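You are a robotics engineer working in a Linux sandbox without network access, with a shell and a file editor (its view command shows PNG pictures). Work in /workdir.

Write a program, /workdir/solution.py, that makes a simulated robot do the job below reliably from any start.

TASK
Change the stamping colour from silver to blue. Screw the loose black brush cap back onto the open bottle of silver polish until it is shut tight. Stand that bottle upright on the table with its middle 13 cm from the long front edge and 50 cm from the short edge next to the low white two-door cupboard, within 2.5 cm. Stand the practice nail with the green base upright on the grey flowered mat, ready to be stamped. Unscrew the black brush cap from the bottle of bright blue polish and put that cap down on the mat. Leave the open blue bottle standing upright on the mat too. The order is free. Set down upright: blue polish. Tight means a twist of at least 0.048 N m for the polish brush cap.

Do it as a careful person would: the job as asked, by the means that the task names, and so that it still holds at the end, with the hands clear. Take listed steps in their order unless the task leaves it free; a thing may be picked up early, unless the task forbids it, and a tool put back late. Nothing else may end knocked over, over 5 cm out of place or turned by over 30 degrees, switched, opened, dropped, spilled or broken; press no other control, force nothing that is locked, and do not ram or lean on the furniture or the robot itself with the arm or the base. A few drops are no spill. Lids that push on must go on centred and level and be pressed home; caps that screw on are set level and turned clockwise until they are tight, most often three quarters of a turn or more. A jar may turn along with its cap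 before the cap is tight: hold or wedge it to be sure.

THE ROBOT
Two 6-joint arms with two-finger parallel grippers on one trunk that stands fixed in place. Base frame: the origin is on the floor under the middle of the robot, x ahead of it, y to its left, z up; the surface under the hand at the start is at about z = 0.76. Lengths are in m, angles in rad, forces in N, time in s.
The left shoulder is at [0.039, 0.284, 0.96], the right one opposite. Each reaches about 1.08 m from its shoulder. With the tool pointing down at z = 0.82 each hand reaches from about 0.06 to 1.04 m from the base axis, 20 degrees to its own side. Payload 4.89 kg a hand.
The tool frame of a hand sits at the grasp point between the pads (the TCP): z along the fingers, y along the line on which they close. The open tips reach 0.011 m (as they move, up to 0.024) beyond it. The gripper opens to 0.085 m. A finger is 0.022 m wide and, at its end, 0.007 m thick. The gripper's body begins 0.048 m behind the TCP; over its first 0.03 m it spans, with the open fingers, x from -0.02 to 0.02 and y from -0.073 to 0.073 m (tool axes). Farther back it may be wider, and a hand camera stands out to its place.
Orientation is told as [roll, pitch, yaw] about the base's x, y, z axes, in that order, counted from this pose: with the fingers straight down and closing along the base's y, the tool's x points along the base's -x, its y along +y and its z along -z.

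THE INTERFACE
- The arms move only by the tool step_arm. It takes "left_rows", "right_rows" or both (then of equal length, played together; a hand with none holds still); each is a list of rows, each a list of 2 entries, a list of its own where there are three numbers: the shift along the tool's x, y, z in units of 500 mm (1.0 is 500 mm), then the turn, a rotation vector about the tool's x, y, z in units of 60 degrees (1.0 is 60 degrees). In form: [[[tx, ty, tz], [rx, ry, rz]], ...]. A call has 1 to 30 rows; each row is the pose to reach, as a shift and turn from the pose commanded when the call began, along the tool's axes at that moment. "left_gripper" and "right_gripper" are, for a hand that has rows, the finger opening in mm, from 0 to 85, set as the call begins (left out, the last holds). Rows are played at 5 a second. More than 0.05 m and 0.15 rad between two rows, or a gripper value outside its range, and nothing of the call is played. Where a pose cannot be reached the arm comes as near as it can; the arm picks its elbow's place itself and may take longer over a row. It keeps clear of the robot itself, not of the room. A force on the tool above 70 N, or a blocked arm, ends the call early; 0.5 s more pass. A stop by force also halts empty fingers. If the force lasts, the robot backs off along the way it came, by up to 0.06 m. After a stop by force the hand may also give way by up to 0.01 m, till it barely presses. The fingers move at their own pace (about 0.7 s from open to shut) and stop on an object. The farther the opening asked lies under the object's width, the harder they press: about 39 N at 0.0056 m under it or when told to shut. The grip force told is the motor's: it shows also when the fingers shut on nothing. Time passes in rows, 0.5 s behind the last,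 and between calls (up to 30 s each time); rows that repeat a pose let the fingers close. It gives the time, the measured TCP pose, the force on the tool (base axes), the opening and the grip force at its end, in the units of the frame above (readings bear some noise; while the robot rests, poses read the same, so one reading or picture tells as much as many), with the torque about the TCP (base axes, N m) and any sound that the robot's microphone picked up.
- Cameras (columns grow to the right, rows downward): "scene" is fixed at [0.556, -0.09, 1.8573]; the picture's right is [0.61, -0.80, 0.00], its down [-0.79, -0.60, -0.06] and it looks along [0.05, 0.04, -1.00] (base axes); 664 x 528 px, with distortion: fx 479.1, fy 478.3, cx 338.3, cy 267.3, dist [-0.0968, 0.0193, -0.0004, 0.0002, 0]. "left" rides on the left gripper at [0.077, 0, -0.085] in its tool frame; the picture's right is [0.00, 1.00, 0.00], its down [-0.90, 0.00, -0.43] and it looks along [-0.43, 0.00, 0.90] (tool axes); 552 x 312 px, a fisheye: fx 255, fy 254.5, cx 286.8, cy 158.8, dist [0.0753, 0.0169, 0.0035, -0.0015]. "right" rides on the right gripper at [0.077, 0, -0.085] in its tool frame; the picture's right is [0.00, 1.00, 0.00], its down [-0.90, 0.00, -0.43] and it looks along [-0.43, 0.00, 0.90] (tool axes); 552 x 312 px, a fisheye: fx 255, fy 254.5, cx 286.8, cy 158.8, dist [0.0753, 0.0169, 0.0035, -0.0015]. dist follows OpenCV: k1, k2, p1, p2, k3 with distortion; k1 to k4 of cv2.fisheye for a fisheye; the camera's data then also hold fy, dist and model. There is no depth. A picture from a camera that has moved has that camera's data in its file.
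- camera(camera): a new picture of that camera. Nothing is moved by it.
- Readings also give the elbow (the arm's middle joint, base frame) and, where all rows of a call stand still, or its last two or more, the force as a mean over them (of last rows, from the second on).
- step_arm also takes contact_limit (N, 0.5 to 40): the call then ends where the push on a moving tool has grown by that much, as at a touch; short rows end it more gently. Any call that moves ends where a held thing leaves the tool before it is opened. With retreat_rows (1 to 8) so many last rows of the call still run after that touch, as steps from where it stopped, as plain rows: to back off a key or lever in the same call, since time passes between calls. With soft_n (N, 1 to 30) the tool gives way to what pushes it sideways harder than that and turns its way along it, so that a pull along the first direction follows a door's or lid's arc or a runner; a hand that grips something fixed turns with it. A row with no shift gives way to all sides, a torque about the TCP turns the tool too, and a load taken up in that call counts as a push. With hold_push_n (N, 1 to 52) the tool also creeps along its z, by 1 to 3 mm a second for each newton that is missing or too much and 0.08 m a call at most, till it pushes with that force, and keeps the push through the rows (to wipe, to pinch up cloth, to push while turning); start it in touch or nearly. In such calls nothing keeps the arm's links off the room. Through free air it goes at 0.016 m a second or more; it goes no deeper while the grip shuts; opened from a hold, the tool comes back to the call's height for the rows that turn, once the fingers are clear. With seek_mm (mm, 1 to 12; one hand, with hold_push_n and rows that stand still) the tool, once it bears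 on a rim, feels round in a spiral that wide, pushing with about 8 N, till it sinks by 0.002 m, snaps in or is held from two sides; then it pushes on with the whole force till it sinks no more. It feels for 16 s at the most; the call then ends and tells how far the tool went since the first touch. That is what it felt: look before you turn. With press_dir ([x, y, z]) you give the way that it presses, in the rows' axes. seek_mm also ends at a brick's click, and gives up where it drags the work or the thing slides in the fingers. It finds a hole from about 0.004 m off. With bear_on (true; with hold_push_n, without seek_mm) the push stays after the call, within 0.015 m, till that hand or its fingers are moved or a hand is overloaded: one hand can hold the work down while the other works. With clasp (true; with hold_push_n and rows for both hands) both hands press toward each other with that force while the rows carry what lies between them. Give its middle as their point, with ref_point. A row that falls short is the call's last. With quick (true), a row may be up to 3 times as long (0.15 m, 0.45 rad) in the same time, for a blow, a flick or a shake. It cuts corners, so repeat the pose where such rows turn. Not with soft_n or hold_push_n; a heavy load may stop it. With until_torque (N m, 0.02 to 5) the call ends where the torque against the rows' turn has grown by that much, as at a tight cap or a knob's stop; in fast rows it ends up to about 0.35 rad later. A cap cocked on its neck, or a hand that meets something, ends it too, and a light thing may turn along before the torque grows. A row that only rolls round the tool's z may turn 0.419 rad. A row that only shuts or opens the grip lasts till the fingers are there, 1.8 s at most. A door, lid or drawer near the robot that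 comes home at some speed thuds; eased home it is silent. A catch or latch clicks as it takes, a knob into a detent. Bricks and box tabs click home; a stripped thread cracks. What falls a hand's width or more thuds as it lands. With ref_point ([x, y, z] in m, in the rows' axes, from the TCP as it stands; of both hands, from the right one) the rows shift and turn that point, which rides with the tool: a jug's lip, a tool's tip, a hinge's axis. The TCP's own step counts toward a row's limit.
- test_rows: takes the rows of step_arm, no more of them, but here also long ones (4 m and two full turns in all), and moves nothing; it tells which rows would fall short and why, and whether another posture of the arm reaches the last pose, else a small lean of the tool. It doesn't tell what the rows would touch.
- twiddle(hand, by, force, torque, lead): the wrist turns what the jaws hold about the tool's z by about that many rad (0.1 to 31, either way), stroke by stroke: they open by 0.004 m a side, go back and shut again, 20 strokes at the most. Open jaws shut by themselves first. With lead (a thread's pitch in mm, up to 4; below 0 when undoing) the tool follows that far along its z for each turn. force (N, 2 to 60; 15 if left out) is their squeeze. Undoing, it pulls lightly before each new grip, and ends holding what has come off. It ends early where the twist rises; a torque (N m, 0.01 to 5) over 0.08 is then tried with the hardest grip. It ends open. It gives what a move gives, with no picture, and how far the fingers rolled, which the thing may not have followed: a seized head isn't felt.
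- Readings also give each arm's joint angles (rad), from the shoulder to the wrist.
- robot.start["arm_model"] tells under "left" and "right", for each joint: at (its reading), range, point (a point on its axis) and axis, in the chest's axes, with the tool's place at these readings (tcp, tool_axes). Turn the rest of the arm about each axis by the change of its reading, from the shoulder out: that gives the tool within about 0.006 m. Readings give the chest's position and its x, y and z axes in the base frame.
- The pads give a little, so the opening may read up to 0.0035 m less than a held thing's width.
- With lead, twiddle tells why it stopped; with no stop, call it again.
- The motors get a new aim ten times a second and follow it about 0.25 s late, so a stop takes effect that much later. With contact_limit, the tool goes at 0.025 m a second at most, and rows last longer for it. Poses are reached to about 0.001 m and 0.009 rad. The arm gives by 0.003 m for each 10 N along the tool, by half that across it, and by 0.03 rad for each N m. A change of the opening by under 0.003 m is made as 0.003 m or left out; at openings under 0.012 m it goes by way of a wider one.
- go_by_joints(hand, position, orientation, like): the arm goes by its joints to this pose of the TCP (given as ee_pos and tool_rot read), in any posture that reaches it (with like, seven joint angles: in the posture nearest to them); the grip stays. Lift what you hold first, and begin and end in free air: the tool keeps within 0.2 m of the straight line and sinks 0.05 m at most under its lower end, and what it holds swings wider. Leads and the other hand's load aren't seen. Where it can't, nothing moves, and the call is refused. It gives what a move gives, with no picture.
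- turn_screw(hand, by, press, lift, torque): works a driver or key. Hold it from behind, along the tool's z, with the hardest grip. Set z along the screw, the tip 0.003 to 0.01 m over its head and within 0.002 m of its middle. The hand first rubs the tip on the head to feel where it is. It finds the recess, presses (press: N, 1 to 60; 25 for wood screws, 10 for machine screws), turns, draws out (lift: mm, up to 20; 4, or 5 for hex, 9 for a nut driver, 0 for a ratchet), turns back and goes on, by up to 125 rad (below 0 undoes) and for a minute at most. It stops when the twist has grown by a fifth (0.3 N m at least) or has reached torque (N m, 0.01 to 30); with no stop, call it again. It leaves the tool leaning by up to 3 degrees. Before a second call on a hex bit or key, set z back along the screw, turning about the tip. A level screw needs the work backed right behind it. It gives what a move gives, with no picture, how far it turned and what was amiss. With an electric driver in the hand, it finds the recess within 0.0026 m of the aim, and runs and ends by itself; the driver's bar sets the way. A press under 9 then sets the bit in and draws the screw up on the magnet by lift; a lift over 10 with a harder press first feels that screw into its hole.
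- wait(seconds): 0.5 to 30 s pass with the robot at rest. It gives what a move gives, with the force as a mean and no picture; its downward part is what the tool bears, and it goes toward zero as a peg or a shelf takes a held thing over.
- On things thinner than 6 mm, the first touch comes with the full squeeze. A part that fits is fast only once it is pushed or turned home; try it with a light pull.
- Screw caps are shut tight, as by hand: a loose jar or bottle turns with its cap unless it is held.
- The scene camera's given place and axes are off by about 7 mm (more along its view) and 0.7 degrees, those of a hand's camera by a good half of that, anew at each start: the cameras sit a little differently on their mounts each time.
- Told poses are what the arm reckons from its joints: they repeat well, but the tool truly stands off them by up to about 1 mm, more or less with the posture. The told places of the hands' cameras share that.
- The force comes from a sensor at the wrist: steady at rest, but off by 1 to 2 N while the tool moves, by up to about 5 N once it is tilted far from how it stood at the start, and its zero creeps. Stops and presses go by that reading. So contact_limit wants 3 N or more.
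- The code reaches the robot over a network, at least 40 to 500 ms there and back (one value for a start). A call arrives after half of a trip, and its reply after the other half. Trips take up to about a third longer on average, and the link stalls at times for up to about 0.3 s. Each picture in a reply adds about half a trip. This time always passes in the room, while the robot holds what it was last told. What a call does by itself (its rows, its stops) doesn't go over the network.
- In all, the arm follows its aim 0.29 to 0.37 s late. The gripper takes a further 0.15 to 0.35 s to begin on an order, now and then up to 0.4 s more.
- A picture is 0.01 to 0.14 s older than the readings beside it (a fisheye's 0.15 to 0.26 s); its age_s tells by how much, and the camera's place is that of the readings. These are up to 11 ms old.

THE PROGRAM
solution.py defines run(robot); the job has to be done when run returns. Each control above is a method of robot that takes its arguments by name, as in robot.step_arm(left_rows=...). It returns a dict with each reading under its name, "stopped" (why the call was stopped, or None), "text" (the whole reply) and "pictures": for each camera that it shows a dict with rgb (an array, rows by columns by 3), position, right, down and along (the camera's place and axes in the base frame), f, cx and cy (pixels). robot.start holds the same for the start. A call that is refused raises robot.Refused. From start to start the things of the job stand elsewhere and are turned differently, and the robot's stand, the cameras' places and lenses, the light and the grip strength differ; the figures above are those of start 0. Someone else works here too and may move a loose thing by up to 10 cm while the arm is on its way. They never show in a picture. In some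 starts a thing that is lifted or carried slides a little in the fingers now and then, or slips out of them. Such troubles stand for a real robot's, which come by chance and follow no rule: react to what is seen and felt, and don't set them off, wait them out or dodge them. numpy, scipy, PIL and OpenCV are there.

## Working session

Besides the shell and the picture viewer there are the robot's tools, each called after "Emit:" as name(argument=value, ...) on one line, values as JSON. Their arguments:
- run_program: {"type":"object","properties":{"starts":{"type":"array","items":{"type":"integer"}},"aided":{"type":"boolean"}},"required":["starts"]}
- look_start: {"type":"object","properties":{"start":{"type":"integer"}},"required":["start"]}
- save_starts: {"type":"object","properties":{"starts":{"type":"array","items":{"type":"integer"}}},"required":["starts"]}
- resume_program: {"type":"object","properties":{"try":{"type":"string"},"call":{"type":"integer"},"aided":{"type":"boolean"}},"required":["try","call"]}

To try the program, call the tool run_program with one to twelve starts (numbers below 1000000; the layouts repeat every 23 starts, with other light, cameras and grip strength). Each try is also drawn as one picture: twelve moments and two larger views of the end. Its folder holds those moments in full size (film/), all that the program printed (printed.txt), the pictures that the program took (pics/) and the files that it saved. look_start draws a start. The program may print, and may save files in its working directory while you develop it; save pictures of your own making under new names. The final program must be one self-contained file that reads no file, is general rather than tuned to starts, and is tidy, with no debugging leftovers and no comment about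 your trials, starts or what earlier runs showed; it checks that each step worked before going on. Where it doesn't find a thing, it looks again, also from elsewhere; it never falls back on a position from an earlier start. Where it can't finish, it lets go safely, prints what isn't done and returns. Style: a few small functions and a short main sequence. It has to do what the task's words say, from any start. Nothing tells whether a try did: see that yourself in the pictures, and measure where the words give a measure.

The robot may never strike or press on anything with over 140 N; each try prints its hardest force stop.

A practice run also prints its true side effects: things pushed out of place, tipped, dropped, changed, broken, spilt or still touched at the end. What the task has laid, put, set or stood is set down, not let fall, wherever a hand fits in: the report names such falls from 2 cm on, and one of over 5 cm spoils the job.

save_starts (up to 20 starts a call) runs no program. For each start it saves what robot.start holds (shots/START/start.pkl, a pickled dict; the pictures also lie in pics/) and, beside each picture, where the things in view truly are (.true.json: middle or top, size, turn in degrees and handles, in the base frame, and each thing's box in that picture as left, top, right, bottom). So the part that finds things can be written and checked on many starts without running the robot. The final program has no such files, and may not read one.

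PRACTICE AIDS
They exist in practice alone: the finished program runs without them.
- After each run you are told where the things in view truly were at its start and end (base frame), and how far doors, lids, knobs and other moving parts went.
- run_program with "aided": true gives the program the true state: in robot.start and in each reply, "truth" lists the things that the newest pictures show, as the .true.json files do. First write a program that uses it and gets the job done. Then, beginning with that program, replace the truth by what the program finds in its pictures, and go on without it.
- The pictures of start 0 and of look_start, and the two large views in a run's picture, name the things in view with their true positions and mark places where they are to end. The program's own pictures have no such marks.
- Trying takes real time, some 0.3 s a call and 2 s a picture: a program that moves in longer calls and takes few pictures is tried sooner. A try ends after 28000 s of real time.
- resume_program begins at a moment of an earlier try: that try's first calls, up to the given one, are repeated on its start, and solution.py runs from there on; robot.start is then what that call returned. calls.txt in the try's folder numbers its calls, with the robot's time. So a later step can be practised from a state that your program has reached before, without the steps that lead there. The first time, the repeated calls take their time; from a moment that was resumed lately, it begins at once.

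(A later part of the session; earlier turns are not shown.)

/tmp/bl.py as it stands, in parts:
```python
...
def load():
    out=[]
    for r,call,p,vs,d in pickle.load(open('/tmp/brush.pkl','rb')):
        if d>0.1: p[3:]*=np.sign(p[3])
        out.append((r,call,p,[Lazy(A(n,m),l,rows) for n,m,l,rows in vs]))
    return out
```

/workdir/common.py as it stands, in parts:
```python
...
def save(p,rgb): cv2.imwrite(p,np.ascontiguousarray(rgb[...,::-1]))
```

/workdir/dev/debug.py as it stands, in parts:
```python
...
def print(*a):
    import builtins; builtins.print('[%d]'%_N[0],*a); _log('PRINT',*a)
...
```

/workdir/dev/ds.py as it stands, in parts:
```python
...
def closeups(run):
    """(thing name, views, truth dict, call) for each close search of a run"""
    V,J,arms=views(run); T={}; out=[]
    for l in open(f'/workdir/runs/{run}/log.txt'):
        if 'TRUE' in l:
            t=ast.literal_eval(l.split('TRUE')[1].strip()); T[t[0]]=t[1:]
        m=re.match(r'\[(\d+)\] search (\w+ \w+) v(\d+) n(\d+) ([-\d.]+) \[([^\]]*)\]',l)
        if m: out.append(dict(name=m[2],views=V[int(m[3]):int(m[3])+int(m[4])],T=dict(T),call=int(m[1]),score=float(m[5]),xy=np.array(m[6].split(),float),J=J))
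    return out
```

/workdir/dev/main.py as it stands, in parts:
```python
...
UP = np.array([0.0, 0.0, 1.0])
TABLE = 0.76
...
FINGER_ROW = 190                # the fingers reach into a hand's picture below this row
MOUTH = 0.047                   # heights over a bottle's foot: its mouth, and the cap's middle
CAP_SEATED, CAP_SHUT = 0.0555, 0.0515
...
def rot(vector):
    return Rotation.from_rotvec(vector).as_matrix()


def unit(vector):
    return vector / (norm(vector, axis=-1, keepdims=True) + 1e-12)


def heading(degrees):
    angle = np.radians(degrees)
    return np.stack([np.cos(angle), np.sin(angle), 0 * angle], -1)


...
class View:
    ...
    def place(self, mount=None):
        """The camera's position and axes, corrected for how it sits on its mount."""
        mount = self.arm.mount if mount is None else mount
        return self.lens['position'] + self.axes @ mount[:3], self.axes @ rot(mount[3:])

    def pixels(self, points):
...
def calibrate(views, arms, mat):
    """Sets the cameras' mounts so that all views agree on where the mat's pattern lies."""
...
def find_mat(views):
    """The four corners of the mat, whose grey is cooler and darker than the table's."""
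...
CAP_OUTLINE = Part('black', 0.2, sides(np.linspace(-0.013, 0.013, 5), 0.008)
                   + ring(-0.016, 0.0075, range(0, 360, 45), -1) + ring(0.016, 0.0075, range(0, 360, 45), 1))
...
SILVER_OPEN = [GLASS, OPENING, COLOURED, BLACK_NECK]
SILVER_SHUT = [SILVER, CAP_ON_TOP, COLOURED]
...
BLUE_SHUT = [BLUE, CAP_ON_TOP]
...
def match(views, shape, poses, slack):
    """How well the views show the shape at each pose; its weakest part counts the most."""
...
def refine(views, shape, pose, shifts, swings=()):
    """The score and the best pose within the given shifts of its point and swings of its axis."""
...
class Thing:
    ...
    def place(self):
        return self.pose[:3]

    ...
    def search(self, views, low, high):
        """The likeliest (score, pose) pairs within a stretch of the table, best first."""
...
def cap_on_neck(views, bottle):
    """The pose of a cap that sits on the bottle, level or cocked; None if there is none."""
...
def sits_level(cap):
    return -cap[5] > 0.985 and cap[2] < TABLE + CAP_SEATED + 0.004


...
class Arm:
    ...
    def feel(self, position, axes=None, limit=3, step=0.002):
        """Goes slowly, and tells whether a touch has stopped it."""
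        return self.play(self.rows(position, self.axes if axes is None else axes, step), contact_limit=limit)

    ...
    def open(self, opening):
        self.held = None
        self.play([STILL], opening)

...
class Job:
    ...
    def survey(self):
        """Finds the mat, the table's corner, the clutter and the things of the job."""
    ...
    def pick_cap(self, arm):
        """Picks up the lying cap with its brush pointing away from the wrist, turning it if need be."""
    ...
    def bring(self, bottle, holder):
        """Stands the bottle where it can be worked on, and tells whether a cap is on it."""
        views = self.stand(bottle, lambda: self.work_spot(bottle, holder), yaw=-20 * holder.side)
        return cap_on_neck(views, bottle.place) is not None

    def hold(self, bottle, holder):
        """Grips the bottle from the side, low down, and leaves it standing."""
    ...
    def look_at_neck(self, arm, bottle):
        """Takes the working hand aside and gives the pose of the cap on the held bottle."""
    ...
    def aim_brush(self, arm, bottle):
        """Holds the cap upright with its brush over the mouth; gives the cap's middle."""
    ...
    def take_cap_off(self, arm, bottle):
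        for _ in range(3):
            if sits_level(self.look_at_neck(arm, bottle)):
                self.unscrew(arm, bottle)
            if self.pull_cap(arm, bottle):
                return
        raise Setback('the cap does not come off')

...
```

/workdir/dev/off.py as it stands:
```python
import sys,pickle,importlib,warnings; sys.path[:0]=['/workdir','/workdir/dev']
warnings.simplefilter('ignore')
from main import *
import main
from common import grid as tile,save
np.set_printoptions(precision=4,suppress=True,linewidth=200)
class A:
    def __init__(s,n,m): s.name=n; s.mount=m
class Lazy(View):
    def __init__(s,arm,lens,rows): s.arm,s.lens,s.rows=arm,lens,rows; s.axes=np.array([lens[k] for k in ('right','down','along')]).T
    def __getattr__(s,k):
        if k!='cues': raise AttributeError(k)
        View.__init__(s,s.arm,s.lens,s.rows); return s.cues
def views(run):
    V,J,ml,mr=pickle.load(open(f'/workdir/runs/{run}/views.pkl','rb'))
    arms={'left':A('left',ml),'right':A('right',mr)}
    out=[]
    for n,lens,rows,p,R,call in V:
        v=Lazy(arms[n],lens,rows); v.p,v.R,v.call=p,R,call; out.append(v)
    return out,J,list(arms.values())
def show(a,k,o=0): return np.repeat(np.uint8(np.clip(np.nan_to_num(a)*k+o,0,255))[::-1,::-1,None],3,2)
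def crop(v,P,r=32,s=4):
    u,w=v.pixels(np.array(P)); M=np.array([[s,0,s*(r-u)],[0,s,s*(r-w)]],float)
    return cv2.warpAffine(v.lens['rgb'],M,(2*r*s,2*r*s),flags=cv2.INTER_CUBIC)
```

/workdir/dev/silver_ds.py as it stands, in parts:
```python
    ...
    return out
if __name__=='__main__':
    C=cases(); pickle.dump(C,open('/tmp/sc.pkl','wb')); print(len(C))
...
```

View /workdir/view/a.png

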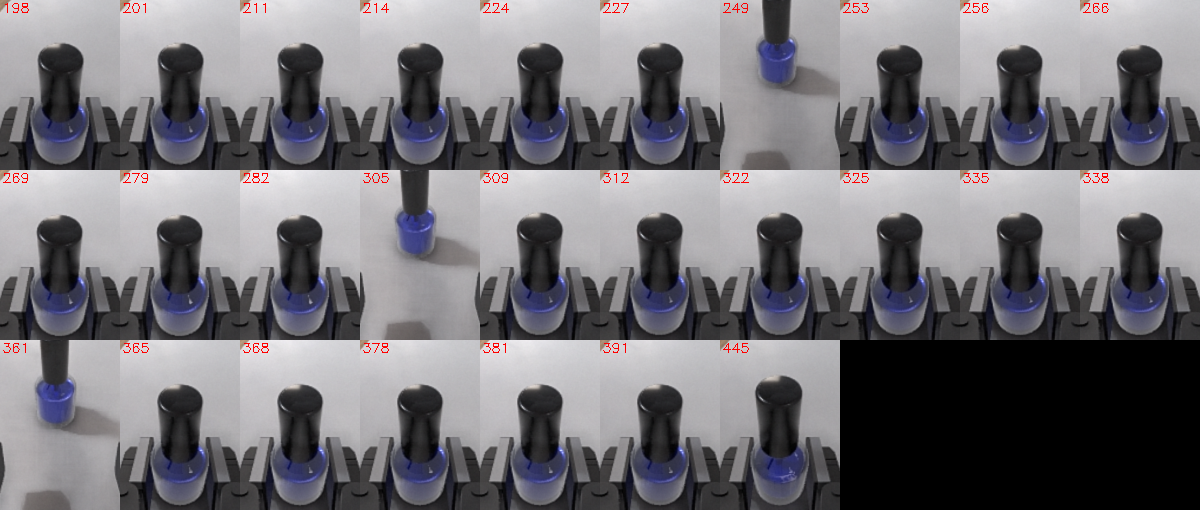

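```bash
cd /workdir; cat > dev/plain.py <<'E'
"""views of a run without debug hooks"""
import sys,glob,os,json; sys.path.insert(0,'/workdir/dev')
from off import *
def plain(run):
    r='/workdir/runs/'+run
    P=sorted(glob.glob(r+'/pics/*.png'),key=lambda p:int(os.path.basename(p).split('_')[0]))[3:]
    cams=[int(l.split()[0]) for l in open(r+'/calls.txt') if l.split()[-1]=='camera']
    arms={n:A(n,np.zeros(6)) for n in ('left','right')}; V={}
    for p,c in zip(P,cams):
        m=json.load(open(p[:-3]+'json')); m={k:np.array(v) if isinstance(v,list) else v for k,v in m.items()}
        m['rgb']=cv2.imread(p)[...,::-1].copy(); V[c]=Lazy(arms['left' if 'left' in p else 'right'],m,FINGER_ROW)
    S=list(V.values())[:17]; A2=list(arms.values())
    calibrate(S,A2,find_mat(S[:11]))
    return V,A2
def full(v): return Lazy(v.arm,v.lens,None)
E
python - <<'E'
import sys; sys.path.insert(0,'dev')
from plain import *
V,A2=plain('026_start127'); print(A2[0].mount,A2[1].mount)
ks=list(V); i=ks.index(198); print(ks[i-5:i+1])
t=Thing('b',[BLUE_SHUT],None); close=[V[k] for k in ks[i-4:i-1]]
s,p=t.search(close,np.array([0.53,-0.02]),np.array([0.63,0.06]))[0]; print(s,p)
ims=[]
for a in (198,201,211,253,309,378,391,445):
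    vs=[full(V[a]),full(V[a+1])]
    c=cap_on_neck(vs,p[:3]); print(a,c,sits_level(c), 'level only',refine(vs,[CAP_OUTLINE],np.r_[c[:3],-UP],0.003*np.eye(3)), match(vs,[CAP_OUTLINE],c[None],0.00024))
    if a in(198,391):
      for v in vs:
        im=crop(v,c[:3],50,3); u0,w0=v.pixels(c[:3])
        for h in (-0.016,0.016):
            e1=unit(np.cross(c[3:],[1,0,0])); e2=np.cross(c[3:],e1)
            for an in np.arange(0,6.28,0.3):
                u,w=v.pixels(c[:3]+h*c[3:]+0.008*(np.cos(an)*e1+np.sin(an)*e2)); cv2.circle(im,(int(3*(u-u0+50)),int(3*(w-w0+50))),1,(255,0,0),-1)
        ims.append(im)
save('view/a.png',tile(ims,4))
E
```

```text
[ 0.005  -0.0007 -0.0005  0.0069 -0.0061 -0.0002] [ 0.0002  0.0005 -0.0073 -0.0014  0.0005 -0.0008]
[174, 186, 188, 190, 194, 198]
0.5486509551604589 [0.5752 0.0204 0.76   0.     0.     1.    ]
198 [ 0.5776  0.0167  0.8127 -0.0871  0.2032 -0.9753] False level only (np.float64(0.44404615461826324), array([ 0.5768,  0.019 ,  0.8119,  0.    ,  0.    , -1.    ])) [0.403]
201 [ 0.5775  0.0165  0.8124 -0.0829  0.2205 -0.9719] False level only (np.float64(0.4477761834859848), array([ 0.5763,  0.0201,  0.8106,  0.    ,  0.    , -1.    ])) [0.4114]
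211 [ 0.5776  0.016   0.813  -0.079   0.1867 -0.9792] False level only (np.float64(0.45705753564834595), array([ 0.5771,  0.0177,  0.8127,  0.    ,  0.    , -1.    ])) [0.4209]Traceback (most recent call last):
  File "<stdin>", line 10, in <module>
  File "/workdir/dev/main.py", line 419, in sits_level
    return -cap[5] > 0.985 and cap[2] < TABLE + CAP_SEATED + 0.004
            ~~~^^^
TypeError: 'NoneType' object is not subscriptable
```

View /workdir/view/a.png

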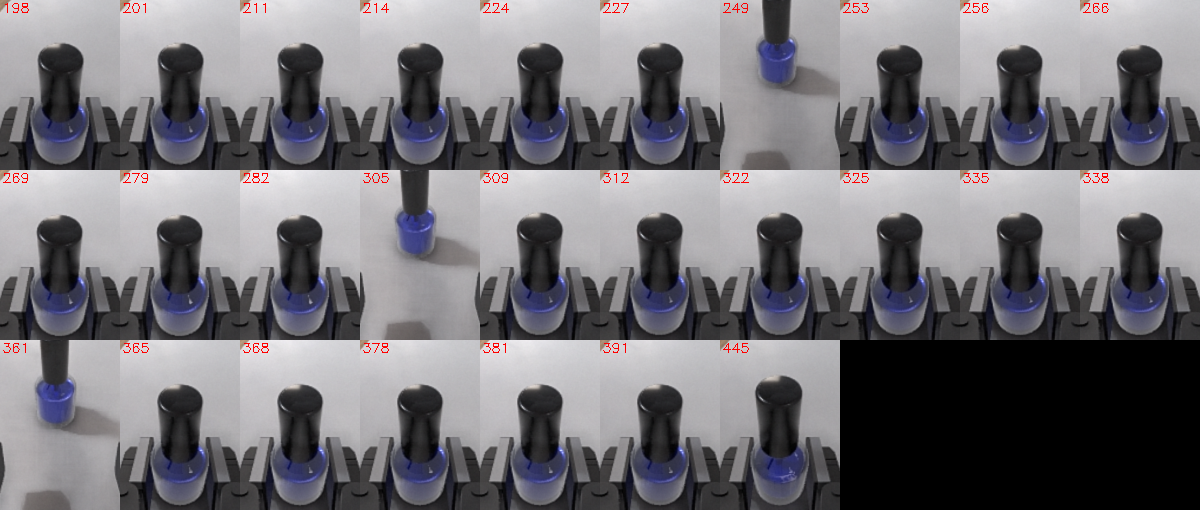

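```bash
cd /workdir; cat > dev/necks.py <<'E'
"""all looks at the neck: (run, call, views, bottle place, logged cap)"""
import sys,re,glob,os,pickle; sys.path.insert(0,'/workdir/dev')
from plain import *
def nums(s): return np.array([float(x) for x in re.findall(r'-?\d+\.\d*(?:e-?\d+)?',s)])
def necks(run):
    V,J,A2=views(run); out=[]; place=None
    for l in open(f'/workdir/runs/{run}/log.txt'):
        m=re.match(r'\[(\d+)\] search (silver|blue) bottle v\d+ n3 \S+ (\[.*?\])',l)
        if m: place=np.r_[nums(m[3]),TABLE]; name=m[2]
        m=re.match(r'\[(\d+)\]\s+refine \(v(\d+) v(\d+)\) CAP_OUTLINE -> \((\S+) (\[.*\])',l)
        if m:
            vs=[V[int(m[2])],V[int(m[3])]]; h=vs[0]; p=place+h.R[:,1]*(h.R[:,1]@(h.p-place))
            out.append((run,int(m[1]),name,vs,p,float(m[4]),nums(m[5])))
    return out
if __name__=='__main__':
    D=[]
    for r in sorted(glob.glob('/workdir/runs/*/views.pkl')):
        r=r.split('/')[-2]
        try: N=necks(r)
        except Exception as e: print(r,'skip',repr(e)[:60]); continue
        D+=N
    print(len(D))
    for run,c,name,vs,p,s,cap in D:
        if -cap[5]<0.993: print(run,c,name,s,cap)
E
python dev/necks.py
```

```text
148
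019_start9 174 silver 0.516 [ 0.6166 -0.0204  0.8109 -0.0565 -0.1213 -0.991 ]
019_start9 283 blue 0.372 [ 0.6202  0.0156  0.8172 -0.1595  0.3366 -0.928 ]
021_start17 206 blue 0.52 [ 0.6184  0.021   0.8106 -0.0151  0.1215 -0.9925]
024_start112 138 silver 0.509 [ 0.5763 -0.0208  0.8124 -0.0524 -0.1391 -0.9889]
024_start113 265 blue 0.525 [ 0.5711  0.0221  0.8208 -0.0253  0.1296 -0.9912]
024_start113 277 blue 0.534 [ 0.5713  0.0214  0.8232 -0.0191  0.132  -0.9911]
```

```bash
cd /workdir; cat > dev/neck2.py <<'E'
import sys; sys.path.insert(0,'/workdir/dev')
from necks import *
def overlay(v,cs):
    c0=cs[0]; im=crop(v,c0[:3],50,3); u0,w0=v.pixels(c0[:3])
    for c,col in zip(cs,((255,0,0),(0,255,0))):
        e1=unit(np.cross(c[3:],[1,0,0])); e2=np.cross(c[3:],e1)
        for h in (-0.016,0.016):
            for an in np.arange(0,6.28,0.3):
                u,w=v.pixels(c[:3]+h*c[3:]+0.008*(np.cos(an)*e1+np.sin(an)*e2)); cv2.circle(im,(int(3*(u-u0+50)),int(3*(w-w0+50))),1,col,-1)
    return im
def data():
    for r in sorted(glob.glob('/workdir/runs/*/views.pkl')):
        yield from necks(r.split('/')[-2])
def d127():
    V,A2=plain('026_start127'); ks=list(V)
    for first,looks in ((186,(198,201,211,214,224,227)),(241,(253,256,266,279)),(297,(309,312,322,335)),(353,(365,378,391,445))):
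        i=ks.index(first); t=Thing('b',[BLUE_SHUT],None)
        s,p=t.search([V[k] for k in ks[i:i+3]],np.array([0.53,-0.02]),np.array([0.63,0.06]))[0]
        for a in looks: yield '127',a,'blue',[full(V[a]),full(V[a+1])],p[:3],0,None
if __name__=='__main__':
    ims=[]
    L=[x for x in necks('019_start9') if x[1] in (174,283)]+[x for x in necks('024_start112') if x[1]==138]+[x for x in d127() if x[1] in (198,253,309)]
    for run,c,name,vs,p,s,cap in L:
        cap=cap_on_neck(vs,p); lv=refine(vs,[CAP_OUTLINE],np.r_[p+0.053*UP,-UP],0.005*np.eye(3))
        print(run,c,p,cap,match(vs,[CAP_OUTLINE],cap[None],0.00024),lv)
        ims+=[overlay(v,[cap,lv[1]]) for v in vs]
    save('/workdir/view/a.png',tile(ims,4))
E
python dev/neck2.py
```

```text
019_start9 174 [ 0.6168 -0.0187  0.76  ] [ 0.6166 -0.0204  0.8109 -0.0578 -0.1231 -0.9907] [0.5158] (np.float64(0.51848104596138), array([ 0.6173, -0.0187,  0.8114,  0.    ,  0.    , -1.    ]))
019_start9 283 [0.6182 0.0191 0.76  ] [ 0.6186  0.0201  0.8191 -0.0123  0.0481 -0.9988] [0.5089] (np.float64(0.4999418258666992), array([ 0.6183,  0.02  ,  0.8198,  0.    ,  0.    , -1.    ]))
024_start112 138 [ 0.5763 -0.0193  0.76  ] [ 0.5763 -0.0212  0.8117 -0.0451 -0.1063 -0.9933] [0.5028] (np.float64(0.5377058982849121), array([ 0.5772, -0.0192,  0.8122,  0.    ,  0.    , -1.    ]))
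127 198 [0.5752 0.0204 0.76  ] [ 0.5776  0.0167  0.8127 -0.0871  0.2032 -0.9753] [0.403] (np.float64(0.4648953229188919), array([ 0.5757,  0.0216,  0.81  ,  0.    ,  0.    , -1.    ]))
127 253 [0.577  0.0211 0.76  ] [ 0.5794  0.0169  0.8124 -0.0823  0.2141 -0.9733] [0.4146] (np.float64(0.47022584080696106), array([ 0.5786,  0.0189,  0.813 ,  0.    ,  0.    , -1.    ]))
127 309 [0.5775 0.0216 0.76  ] [ 0.5796  0.0169  0.8131 -0.0863  0.2047 -0.975 ] [0.4098] (np.float64(0.44866639375686646), array([ 0.5777,  0.022 ,  0.8101,  0.    ,  0.    , -1.    ]))
```

View /workdir/view/a.png

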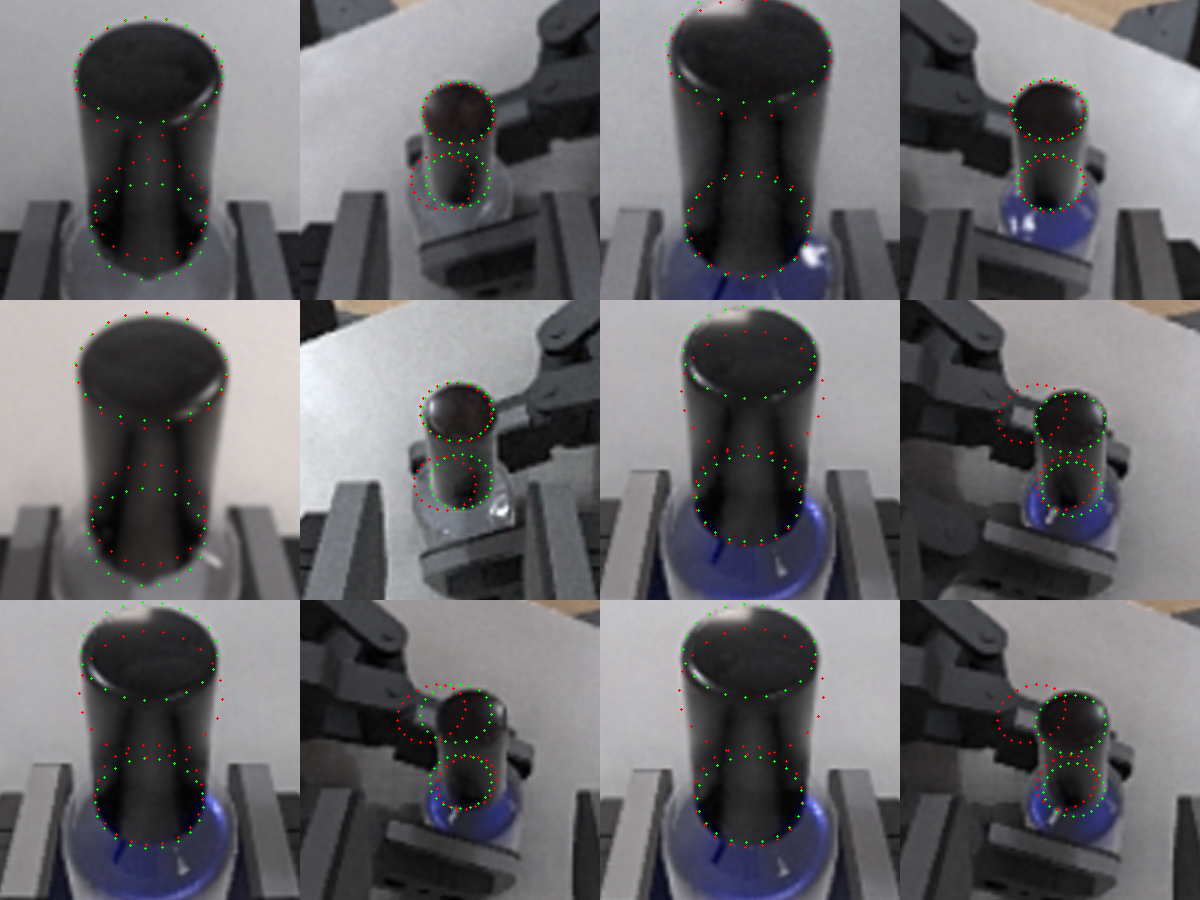

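```bash
cd /workdir; cat > dev/cock.py <<'E'

# ======== practice only: leave the cap cocked on the neck, look, take it off again, and repeat
def _cock(self):
    arm, bottle = self.right, self.silver
    self.bring(bottle, self.left); self.pick_cap(arm); self.hold(bottle, self.left)
    bottle.shapes = [SILVER_OPEN, SILVER_SHUT]
    rng=np.random.default_rng(int(1e4*bottle.place[0]+1e6*abs(self.corner[1])))
    for k in range(7):
        middle = self.aim_brush(arm, bottle)
        start, axes = arm.position, arm.axes
        seated = start + (TABLE + CAP_SEATED - middle[2]) * UP
        h=rng.uniform(0.008,0.016); d=heading(rng.uniform(0,360))
        arm.feel(seated+h*UP, axes, step=0.003)
        R=rot(np.cross(UP,d)*rng.uniform(0.12,0.25)); pivot=bottle.place+MOUTH*UP
        arm.feel(pivot+R@(arm.position-pivot)+0.0015*d, R@axes, step=0.002)
        arm.open(36)
        cap=self.look_at_neck(arm,bottle); print('cocked?',k,cap.round(4),sits_level(cap))
        self.take_cap_off(arm,bottle)
def _run(robot):
    warnings.simplefilter('ignore', RuntimeWarning)
    job=Job(robot); job.survey()
    try: _cock(job)
    except Setback as s: print('ended:',s)
E
cat dev/main.py dev/debug.py dev/cock.py > solution.py; python -c "import solution"; rm -f log.txt
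```

```text
(no output)
```

Emit:
run_program(starts=[127,112,9], aided=true)

```text
start 127: the program ran to its end; ended at 428 s after 288 calls; force stops 0; side effects: silver polish is still touched; silver polish/cap is still touched; picture: runs/027_start127/film.png
truly, at the start (base frame, m): silver stamping polish middle [0.566, -0.219, 0.783], turned 145.0 degrees; table front strip top [0.605, -0.05, 0.76], turned -90.0 degrees; practice nail on the green stand middle [0.928, 0.204, 0.777], turned 5.0 degrees; flowered work mat middle [0.898, -0.05, 0.761], turned -90.0 degrees; blue stamping polish middle [0.65, -0.2, 0.783], turned -90.0 degrees; polish brush cap middle [0.65, -0.2, 0.798], turned -90.0 degrees; sticky roll middle [0.69, 0.399, 0.783], turned to -0.0 degrees (shut 0.0, open 360.0); practice nail on the yellow stand middle [0.805, 0.265, 0.777], turned -68.0 degrees; practice nail on the pink stand middle [0.8, 0.205, 0.777], turned -86.0 degrees; dotting tool middle [0.812, 0.33, 0.764], turned -4.0 degrees; lint roller middle [0.69, 0.45, 0.783], turned -90.0 degrees; practice nail on the white stand middle [0.79, 0.12, 0.778], turned -95.0 degrees; polish brush cap middle [0.815, -0.365, 0.798], turned -101.0 degrees; clean-up brush middle [0.814, 0.373, 0.764], turned 3.0 degrees; practice nail on the purple stand middle [0.872, 0.268, 0.777], turned -98.0 degrees; practice nail on the black stand middle [0.85, 0.125, 0.778], turned -104.0 degrees
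truly, at the end (base frame, m): silver stamping polish middle [0.571, -0.019, 0.784], turned 115.0 degrees; table front strip top [0.605, -0.05, 0.76], turned -90.0 degrees; practice nail on the green stand middle [0.928, 0.204, 0.777], turned 5.0 degrees; flowered work mat middle [0.898, -0.05, 0.761], turned -90.0 degrees; blue stamping polish middle [0.65, -0.2, 0.783], turned -90.0 degrees; polish brush cap middle [0.572, -0.02, 0.853], turned 154.0 degrees; polish brush cap middle [0.65, -0.2, 0.798], turned -90.0 degrees; practice nail on the grey stand middle [0.783, 0.065, 0.778], turned -78.0 degrees; practice nail on the white stand middle [0.79, 0.12, 0.778], turned -95.0 degrees; practice nail on the black stand middle [0.85, 0.125, 0.778], turned -104.0 degrees; practice nail on the pink stand middle [0.8, 0.205, 0.777], turned -86.0 degrees; penguin stamping plate middle [0.889, -0.038, 0.762], turned 126.0 degrees; scraper card middle [0.899, -0.139, 0.762], turned -93.0 degrees; practice nail on the yellow stand middle [0.805, 0.265, 0.777], turned -68.0 degrees; jelly stamper middle [0.92, 0.115, 0.784], turned -90.0 degrees; jelly stamper head middle [0.92, 0.115, 0.813], slid to -0.0 (shut 0.0, open 0.004)
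truly, parts that move: sticky roll turns from 0 (shut) to 360 (open) degrees: -0 at the start, -0 to -0 on the way, -0 at the end; jelly stamper head slides from 0 (shut) to 4 (open) mm: -0 at the start, -0 to -0 on the way, -0 at the end; dispenser lid turns from 0 (shut) to 125 (open) degrees: 0 at the start, 0 to 0 on the way, 0 at the end
[98] cocked? 0 [ 0.5631 -0.0185  0.8188  0.3483 -0.0386 -0.9366] False
[120] cocked? 1 [ 0.5706 -0.0146  0.8169 -0.0984 -0.378  -0.9205] False
[190] cocked? 2 [ 0.5788 -0.0171  0.821  -0.3827  0.0713 -0.9211] False
[212] cocked? 3 [ 0.5668 -0.0139  0.8191  0.154  -0.2923 -0.9438] False
[234] cocked? 4 [ 0.5758 -0.0165  0.8149 -0.2805 -0.1489 -0.9482] False
[256] cocked? 5 [ 0.5735 -0.0256  0.8203 -0.1378  0.3636 -0.9213] False
[278] cocked? 6 [ 0.5658 -0.0129  0.8198  0.2407 -0.2944 -0.9249] False

start 112: the program ran to its end; ended at 279 s after 191 calls; force stops 0; side effects: silver polish is still touched; picture: runs/027_start112/film.png
truly, at the start (base frame, m): silver stamping polish middle [0.548, 0.112, 0.783], turned 133.0 degrees; table front strip top [0.605, -0.1, 0.76], turned -90.0 degrees; practice nail on the green stand middle [0.901, 0.149, 0.777], turned 29.0 degrees; flowered work mat middle [0.898, -0.1, 0.761], turned -90.0 degrees; blue stamping polish middle [0.65, -0.25, 0.783], turned -90.0 degrees; polish brush cap middle [0.65, -0.25, 0.798], turned -90.0 degrees; sticky roll middle [0.69, 0.349, 0.783], turned to -0.0 degrees (shut 0.0, open 360.0); lint roller middle [0.69, 0.401, 0.783], turned -90.0 degrees; practice nail on the yellow stand middle [0.805, 0.215, 0.777], turned -68.0 degrees; practice nail on the pink stand middle [0.8, 0.155, 0.777], turned -86.0 degrees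; practice nail on the white stand middle [0.79, 0.07, 0.778], turned -95.0 degrees; polish brush cap middle [0.815, -0.415, 0.798], turned -101.0 degrees; dotting tool middle [0.812, 0.281, 0.764], turned -4.0 degrees; practice nail on the grey stand middle [0.783, 0.015, 0.778], turned -78.0 degrees; clean-up brush middle [0.814, 0.323, 0.764], turned 3.0 degrees; white stamping polish middle [0.815, -0.415, 0.783], turned -101.0 degrees
truly, at the end (base frame, m): silver stamping polish middle [0.577, -0.019, 0.784], turned 146.0 degrees; table front strip top [0.605, -0.1, 0.76], turned -90.0 degrees; practice nail on the green stand middle [0.901, 0.149, 0.777], turned 29.0 degrees; flowered work mat middle [0.898, -0.1, 0.761], turned -90.0 degrees; blue stamping polish middle [0.65, -0.25, 0.783], turned -90.0 degrees; polish brush cap middle [0.579, -0.02, 0.807], turned 153.0 degrees; practice nail on the grey stand middle [0.783, 0.015, 0.778], turned -78.0 degrees; practice nail on the white stand middle [0.79, 0.07, 0.778], turned -95.0 degrees; polish brush cap middle [0.65, -0.25, 0.798], turned -90.0 degrees; practice nail on the pink stand middle [0.8, 0.155, 0.777], turned -86.0 degrees; practice nail on the black stand middle [0.85, 0.075, 0.778], turned -104.0 degrees; penguin stamping plate middle [0.889, -0.088, 0.762], turned 127.0 degrees; practice nail on the yellow stand middle [0.805, 0.215, 0.777], turned -68.0 degrees; jelly stamper head middle [0.92, 0.065, 0.813], slid to -0.0 (shut 0.0, open 0.004); jelly stamper middle [0.92, 0.065, 0.784], turned -90.0 degrees; scraper card middle [0.899, -0.189, 0.762], turned -93.0 degrees
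truly, parts that move: sticky roll turns from 0 (shut) to 360 (open) degrees: -0 at the start, -0 to -0 on the way, -0 at the end; jelly stamper head slides from 0 (shut) to 4 (open) mm: -0 at the start, -0 to -0 on the way, -0 at the end; dispenser lid turns from 0 (shut) to 125 (open) degrees: 0 at the start, 0 to 0 on the way, 0 at the end
[102] cocked? 0 [ 0.5745 -0.0136  0.8193  0.152  -0.3553 -0.9223] False
[127] cocked? 1 [ 0.5745 -0.0136  0.8192  0.1458 -0.357  -0.9226] False
[152] cocked? 2 [ 0.5851 -0.0187  0.82   -0.4467  0.1421 -0.8833] False
[191] ended: the cap does not come off

start 9: the program ran to its end; ended at 198 s after 99 calls; force stops 0; side effects: silver polish is still touched; picture: runs/027_start9/film.png
truly, at the start (base frame, m): silver stamping polish middle [0.605, -0.048, 0.783], turned -12.0 degrees; table front strip top [0.655, -0.05, 0.76], turned -90.0 degrees; practice nail on the green stand middle [0.954, 0.197, 0.777], turned 41.0 degrees; flowered work mat middle [0.948, -0.05, 0.761], turned -90.0 degrees; blue stamping polish middle [0.7, -0.2, 0.783], turned -90.0 degrees; sticky roll middle [0.74, 0.399, 0.783], turned to -0.0 degrees (shut 0.0, open 360.0); polish brush cap middle [0.7, -0.2, 0.798], turned -90.0 degrees; lint roller middle [0.74, 0.451, 0.783], turned -90.0 degrees; polish brush cap middle [0.865, -0.365, 0.798], turned -101.0 degrees; practice nail on the yellow stand middle [0.855, 0.265, 0.777], turned -68.0 degrees; practice nail on the pink stand middle [0.85, 0.205, 0.777], turned -86.0 degrees; polish brush cap middle [0.87, -0.43, 0.798], turned -59.0 degrees; dotting tool middle [0.862, 0.331, 0.764], turned -4.0 degrees; practice nail on the white stand middle [0.84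, 0.12, 0.778], turned -95.0 degrees; white stamping polish middle [0.865, -0.365, 0.783], turned -101.0 degrees; clean-up brush middle [0.864, 0.373, 0.764], turned 3.0 degrees
truly, at the end (base frame, m): silver stamping polish middle [0.619, -0.02, 0.784], turned -65.0 degrees; table front strip top [0.655, -0.05, 0.76], turned -90.0 degrees; practice nail on the green stand middle [0.954, 0.197, 0.777], turned 41.0 degrees; flowered work mat middle [0.948, -0.05, 0.761], turned -90.0 degrees; blue stamping polish middle [0.7, -0.2, 0.783], turned -90.0 degrees; polish brush cap middle [0.619, -0.018, 0.807], turned 153.0 degrees; polish brush cap middle [0.7, -0.2, 0.798], turned -90.0 degrees; practice nail on the grey stand middle [0.833, 0.065, 0.778], turned -78.0 degrees; practice nail on the white stand middle [0.84, 0.12, 0.778], turned -95.0 degrees; penguin stamping plate middle [0.939, -0.038, 0.762], turned 127.0 degrees; practice nail on the black stand middle [0.9, 0.125, 0.778], turned -104.0 degrees; scraper card middle [0.949, -0.139, 0.762], turned -93.0 degrees; practice nail on the pink stand middle [0.85, 0.205, 0.777], turned -86.0 degrees; jelly stamper middle [0.97, 0.115, 0.784], turned -90.0 degrees; practice nail on the yellow stand middle [0.855, 0.265, 0.777], turned -68.0 degrees; paper towel middle [1.002, -0.154, 0.762], its own corners [[0.94, -0.11, 0.762], [0.981, -0.228, 0.762], [1.065, -0.198, 0.762], [1.024, -0.08, 0.762]], 100% lying open
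truly, parts that move: sticky roll turns from 0 (shut) to 360 (open) degrees: -0 at the start, -0 to -0 on the way, -0 at the end; jelly stamper head slides from 0 (shut) to 4 (open) mm: -0 at the start, -0 to -0 on the way, -0 at the end; dispenser lid turns from 0 (shut) to 125 (open) degrees: 0 at the start, 0 to 0 on the way, 0 at the end
[99] ended: no cap is seen on the bottle
```

```bash
cd /workdir; cp dev/main.py solution.py; for r in 027_start127 027_start112 027_start9; do echo == $r; grep -E "TRUE|cap_on_neck|v[0-9]+ v[0-9]+\) CAP_OUT|PRINT|>> (pull|unscrew)|TOUCH" runs/$r/log.txt | awk -F'[][]' '$2>=92' | grep -v "cap_on_neck -> \[" | sed 's/  */ /g' | cut -c1-140 | head -70; done
```

```text
== 027_start127
[97] TRUE ('polish', [0.568, -0.02, 0.807], 22)
[98] refine (v33 v34) CAP_OUTLINE -> (0.563 [ 0.5631 -0.0185 0.8188 0.3483 -0.0386 -0.9366])
[98] PRINT cocked? 0 [ 0.5631 -0.0185 0.8188 0.3483 -0.0386 -0.9366] False
[101] refine (v35 v36) CAP_OUTLINE -> (0.561 [ 0.5632 -0.0186 0.8187 0.3495 -0.0187 -0.9368])
[101] >> pull_cap right silver bottle
[104] refine (v37 v38) CAP_OUTLINE -> (0.550 [ 0.5629 -0.0187 0.8185 0.3384 -0.0464 -0.9399])
[110] TRUE ('silver', [0.57, -0.02, 0.783], 0)
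[110] TRUE ('polish', [0.572, -0.021, 0.853], 4)
[113] TRUE ('polish', [0.571, -0.018, 0.853], 0)
[119] TRUE ('polish', [0.571, -0.018, 0.807], 22)
[120] refine (v43 v44) CAP_OUTLINE -> (0.391 [ 0.5706 -0.0146 0.8169 -0.0984 -0.378 -0.9205])
[120] PRINT cocked? 1 [ 0.5706 -0.0146 0.8169 -0.0984 -0.378 -0.9205] False
[123] refine (v45 v46) CAP_OUTLINE -> (0.364 [ 0.5709 -0.0163 0.8152 -0.0732 -0.4131 -0.9077])
[123] >> pull_cap right silver bottle
[126] refine (v47 v48) CAP_OUTLINE -> (0.385 [ 0.5705 -0.0168 0.8141 -0.0863 -0.4138 -0.9063])
[130] play right None (contact_limit) [ 0.5837 -0.0267 0.8312] yaw -28 F [ 0.4 -3.6 -0.9] Tz -0.360 w 16.1/16 TOUCH
[135] TRUE ('polish', [0.57, -0.02, 0.803], 0)
[136] refine (v49 v50) CAP_OUTLINE -> (0.482 [ 0.5705 -0.021 0.8149 -0.0364 -0.0518 -0.998 ])
[136] >> unscrew right silver bottle
[145] >> pull_cap right silver bottle
[149] TRUE ('silver', [0.571, -0.019, 0.784], 0)
[149] TRUE ('polish', [0.571, -0.019, 0.803], 0)
[150] refine (v51 v52) CAP_OUTLINE -> (0.510 [ 0.5714 -0.0189 0.8157 0.0026 -0.0061 -1. ])
[154] play right None (contact_limit) [ 0.5864 -0.028 0.83 ] yaw -28 F [ 1.2 -3.5 -1.2] Tz -0.370 w 16.1/16 TOUCH
[159] TRUE ('silver', [0.571, -0.018, 0.784], 0)
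[159] TRUE ('polish', [0.571, -0.018, 0.803], 0)
[160] refine (v53 v54) CAP_OUTLINE -> (0.503 [ 0.5715 -0.0183 0.8157 -0.0165 -0.0634 -0.9979])
[160] >> unscrew right silver bottle
[169] >> pull_cap right silver bottle
[173] TRUE ('silver', [0.571, -0.018, 0.784], 1)
[173] TRUE ('polish', [0.571, -0.019, 0.803], 1)
[174] refine (v55 v56) CAP_OUTLINE -> (0.533 [ 0.5711 -0.0188 0.8161 -0.0085 0.002 -1. ])
[180] TRUE ('polish', [0.57, -0.02, 0.852], 1)
[183] TRUE ('polish', [0.571, -0.017, 0.853], 1)
[184] TRUE ('polish', [0.571, -0.018, 0.853], 1)
[189] TRUE ('polish', [0.573, -0.019, 0.807], 21)
[190] refine (v61 v62) CAP_OUTLINE -> (0.551 [ 0.5788 -0.0171 0.821 -0.3827 0.0713 -0.9211])
[190] PRINT cocked? 2 [ 0.5788 -0.0171 0.821 -0.3827 0.0713 -0.9211] False
[193] refine (v63 v64) CAP_OUTLINE -> (0.540 [ 0.5785 -0.0176 0.8199 -0.3779 0.0584 -0.924 ])
[193] >> pull_cap right silver bottle
[196] refine (v65 v66) CAP_OUTLINE -> (0.554 [ 0.5784 -0.0173 0.8202 -0.379 0.04 -0.9245])
[202] TRUE ('polish', [0.569, -0.019, 0.852], 2)
[203] TRUE ('polish', [0.569, -0.019, 0.853], 2)
[205] TRUE ('polish', [0.571, -0.02, 0.852], 2)
[206] TRUE ('polish', [0.571, -0.019, 0.852], 2)
[211] TRUE ('silver', [0.571, -0.019, 0.784], 1)
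[211] TRUE ('polish', [0.57, -0.017, 0.807], 20)
[212] refine (v71 v72) CAP_OUTLINE -> (0.485 [ 0.5668 -0.0139 0.8191 0.154 -0.2923 -0.9438])
[212] PRINT cocked? 3 [ 0.5668 -0.0139 0.8191 0.154 -0.2923 -0.9438] False
[215] refine (v73 v74) CAP_OUTLINE -> (0.491 [ 0.5669 -0.0136 0.8194 0.1721 -0.2885 -0.9419])
[215] >> pull_cap right silver bottle
[218] refine (v75 v76) CAP_OUTLINE -> (0.505 [ 0.5668 -0.0137 0.8193 0.1595 -0.3039 -0.9393])
[224] TRUE ('polish', [0.571, -0.02, 0.852], 1)
[233] TRUE ('polish', [0.572, -0.017, 0.807], 21)
[234] refine (v81 v82) CAP_OUTLINE -> (0.348 [ 0.5758 -0.0165 0.8149 -0.2805 -0.1489 -0.9482])
[234] PRINT cocked? 4 [ 0.5758 -0.0165 0.8149 -0.2805 -0.1489 -0.9482] False
[237] refine (v83 v84) CAP_OUTLINE -> (0.348 [ 0.5763 -0.016 0.8155 -0.3076 -0.1105 -0.9451])
[237] >> pull_cap right silver bottle
[240] refine (v85 v86) CAP_OUTLINE -> (0.331 [ 0.5758 -0.0169 0.8146 -0.2909 -0.1511 -0.9447])
[246] TRUE ('polish', [0.568, -0.017, 0.853], 16)
[249] TRUE ('polish', [0.571, -0.017, 0.853], 2)
[251] play right None (contact_limit) [ 0.5949 -0.0306 0.8541] yaw -28 F [ 0.7 -3.8 -2.3] Tz -0.490 w 14.1/16 TOUCH
[255] TRUE ('polish', [0.571, -0.021, 0.808], 21)
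[256] refine (v91 v92) CAP_OUTLINE -> (0.649 [ 0.5735 -0.0256 0.8203 -0.1378 0.3636 -0.9213])
[256] PRINT cocked? 5 [ 0.5735 -0.0256 0.8203 -0.1378 0.3636 -0.9213] False
[259] refine (v93 v94) CAP_OUTLINE -> (0.650 [ 0.5734 -0.0254 0.8204 -0.1374 0.3728 -0.9177])
[259] >> pull_cap right silver bottle
[262] refine (v95 v96) CAP_OUTLINE -> (0.641 [ 0.5734 -0.0255 0.8205 -0.1437 0.371 -0.9174])
[268] TRUE ('polish', [0.571, -0.02, 0.851], 2)
[277] TRUE ('silver', [0.57, -0.019, 0.784], 0)
== 027_start112
[92] TRUE ('polish', [0.577, -0.017, 0.853], 1)
[95] TRUE ('polish', [0.578, -0.018, 0.854], 0)
[101] TRUE ('polish', [0.576, -0.018, 0.807], 22)
[102] refine (v35 v36) CAP_OUTLINE -> (0.532 [ 0.5745 -0.0136 0.8193 0.152 -0.3553 -0.9223])
[102] PRINT cocked? 0 [ 0.5745 -0.0136 0.8193 0.152 -0.3553 -0.9223] False
[105] refine (v37 v38) CAP_OUTLINE -> (0.547 [ 0.5746 -0.0135 0.8193 0.1582 -0.3477 -0.9242])
[105] >> pull_cap right silver bottle
[108] refine (v39 v40) CAP_OUTLINE -> (0.554 [ 0.5747 -0.0134 0.8193 0.1582 -0.3477 -0.9242])
[114] TRUE ('polish', [0.577, -0.018, 0.853], 4)
[117] TRUE ('polish', [0.577, -0.018, 0.853], 2)
[118] TRUE ('polish', [0.578, -0.018, 0.853], 2)
[120] TRUE ('polish', [0.578, -0.018, 0.853], 1)
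[127] refine (v47 v48) CAP_OUTLINE -> (0.542 [ 0.5745 -0.0136 0.8192 0.1458 -0.357 -0.9226])
[127] PRINT cocked? 1 [ 0.5745 -0.0136 0.8192 0.1458 -0.357 -0.9226] False
[130] refine (v49 v50) CAP_OUTLINE -> (0.547 [ 0.5746 -0.0133 0.8194 0.145 -0.3495 -0.9257])
[130] >> pull_cap right silver bottle
[133] refine (v51 v52) CAP_OUTLINE -> (0.546 [ 0.5746 -0.0134 0.8195 0.14 -0.3561 -0.9239])
[139] TRUE ('polish', [0.577, -0.017, 0.852], 5)
[142] TRUE ('silver', [0.577, -0.019, 0.784], 0)
[145] TRUE ('polish', [0.578, -0.018, 0.852], 1)
[151] TRUE ('polish', [0.579, -0.02, 0.807], 21)
[152] refine (v59 v60) CAP_OUTLINE -> (0.540 [ 0.5851 -0.0187 0.82 -0.4467 0.1421 -0.8833])
[152] PRINT cocked? 2 [ 0.5851 -0.0187 0.82 -0.4467 0.1421 -0.8833] False
[155] refine (v61 v62) CAP_OUTLINE -> (0.563 [ 0.5858 -0.02 0.8199 -0.3999 0.0984 -0.9113])
[155] >> pull_cap right silver bottle
[158] refine (v63 v64) CAP_OUTLINE -> (0.548 [ 0.5857 -0.02 0.8199 -0.4082 0.0935 -0.9081])
[162] play right None (contact_limit) [ 0.601 -0.03 0.8375] yaw -28 F [ 0.9 -0.1 2.4] Tz 0.100 w 16.1/20 TOUCH
[167] TRUE ('polish', [0.579, -0.019, 0.807], 22)
[168] TRUE ('polish', [0.579, -0.02, 0.807], 22)
[168] refine (v65 v66) CAP_OUTLINE -> (0.570 [ 0.5852 -0.0198 0.8185 -0.4098 0.0563 -0.9105])
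[168] >> pull_cap right silver bottle
[171] refine (v67 v68) CAP_OUTLINE -> (0.588 [ 0.5853 -0.0199 0.8186 -0.4088 0.0457 -0.9115])
[175] play right None (contact_limit) [ 0.6 -0.0295 0.8367] yaw -28 F [ 1.7 -0.9 1.3] Tz 0.100 w 16.1/19 TOUCH
[180] TRUE ('polish', [0.579, -0.02, 0.808], 22)
[181] refine (v69 v70) CAP_OUTLINE -> (0.556 [ 0.5855 -0.0206 0.8201 -0.411 0.0868 -0.9075])
[181] >> pull_cap right silver bottle
[184] refine (v71 v72) CAP_OUTLINE -> (0.545 [ 0.5856 -0.0207 0.8202 -0.4192 0.1023 -0.9021])
[188] play right None (contact_limit) [ 0.6011 -0.0299 0.8364] yaw -28 F [ 1.5 -1.2 2.2] Tz 0.060 w 15.6/20 TOUCH
[191] PRINT ended: the cap does not come off
== 027_start9
[92] TRUE ('polish', [0.619, -0.019, 0.854], 1)
[93] TRUE ('polish', [0.619, -0.02, 0.854], 1)
[98] TRUE ('silver', [0.619, -0.02, 0.784], 0)
[98] TRUE ('polish', [0.619, -0.018, 0.807], 22)
[99] refine (v33 v34) CAP_OUTLINE -> (0.297 [ 0.6173 -0.0134 0.819 0.1927 -0.2893 -0.9377])
[99] cap_on_neck -> None
[99] PRINT ended: no cap is seen on the bottle
```

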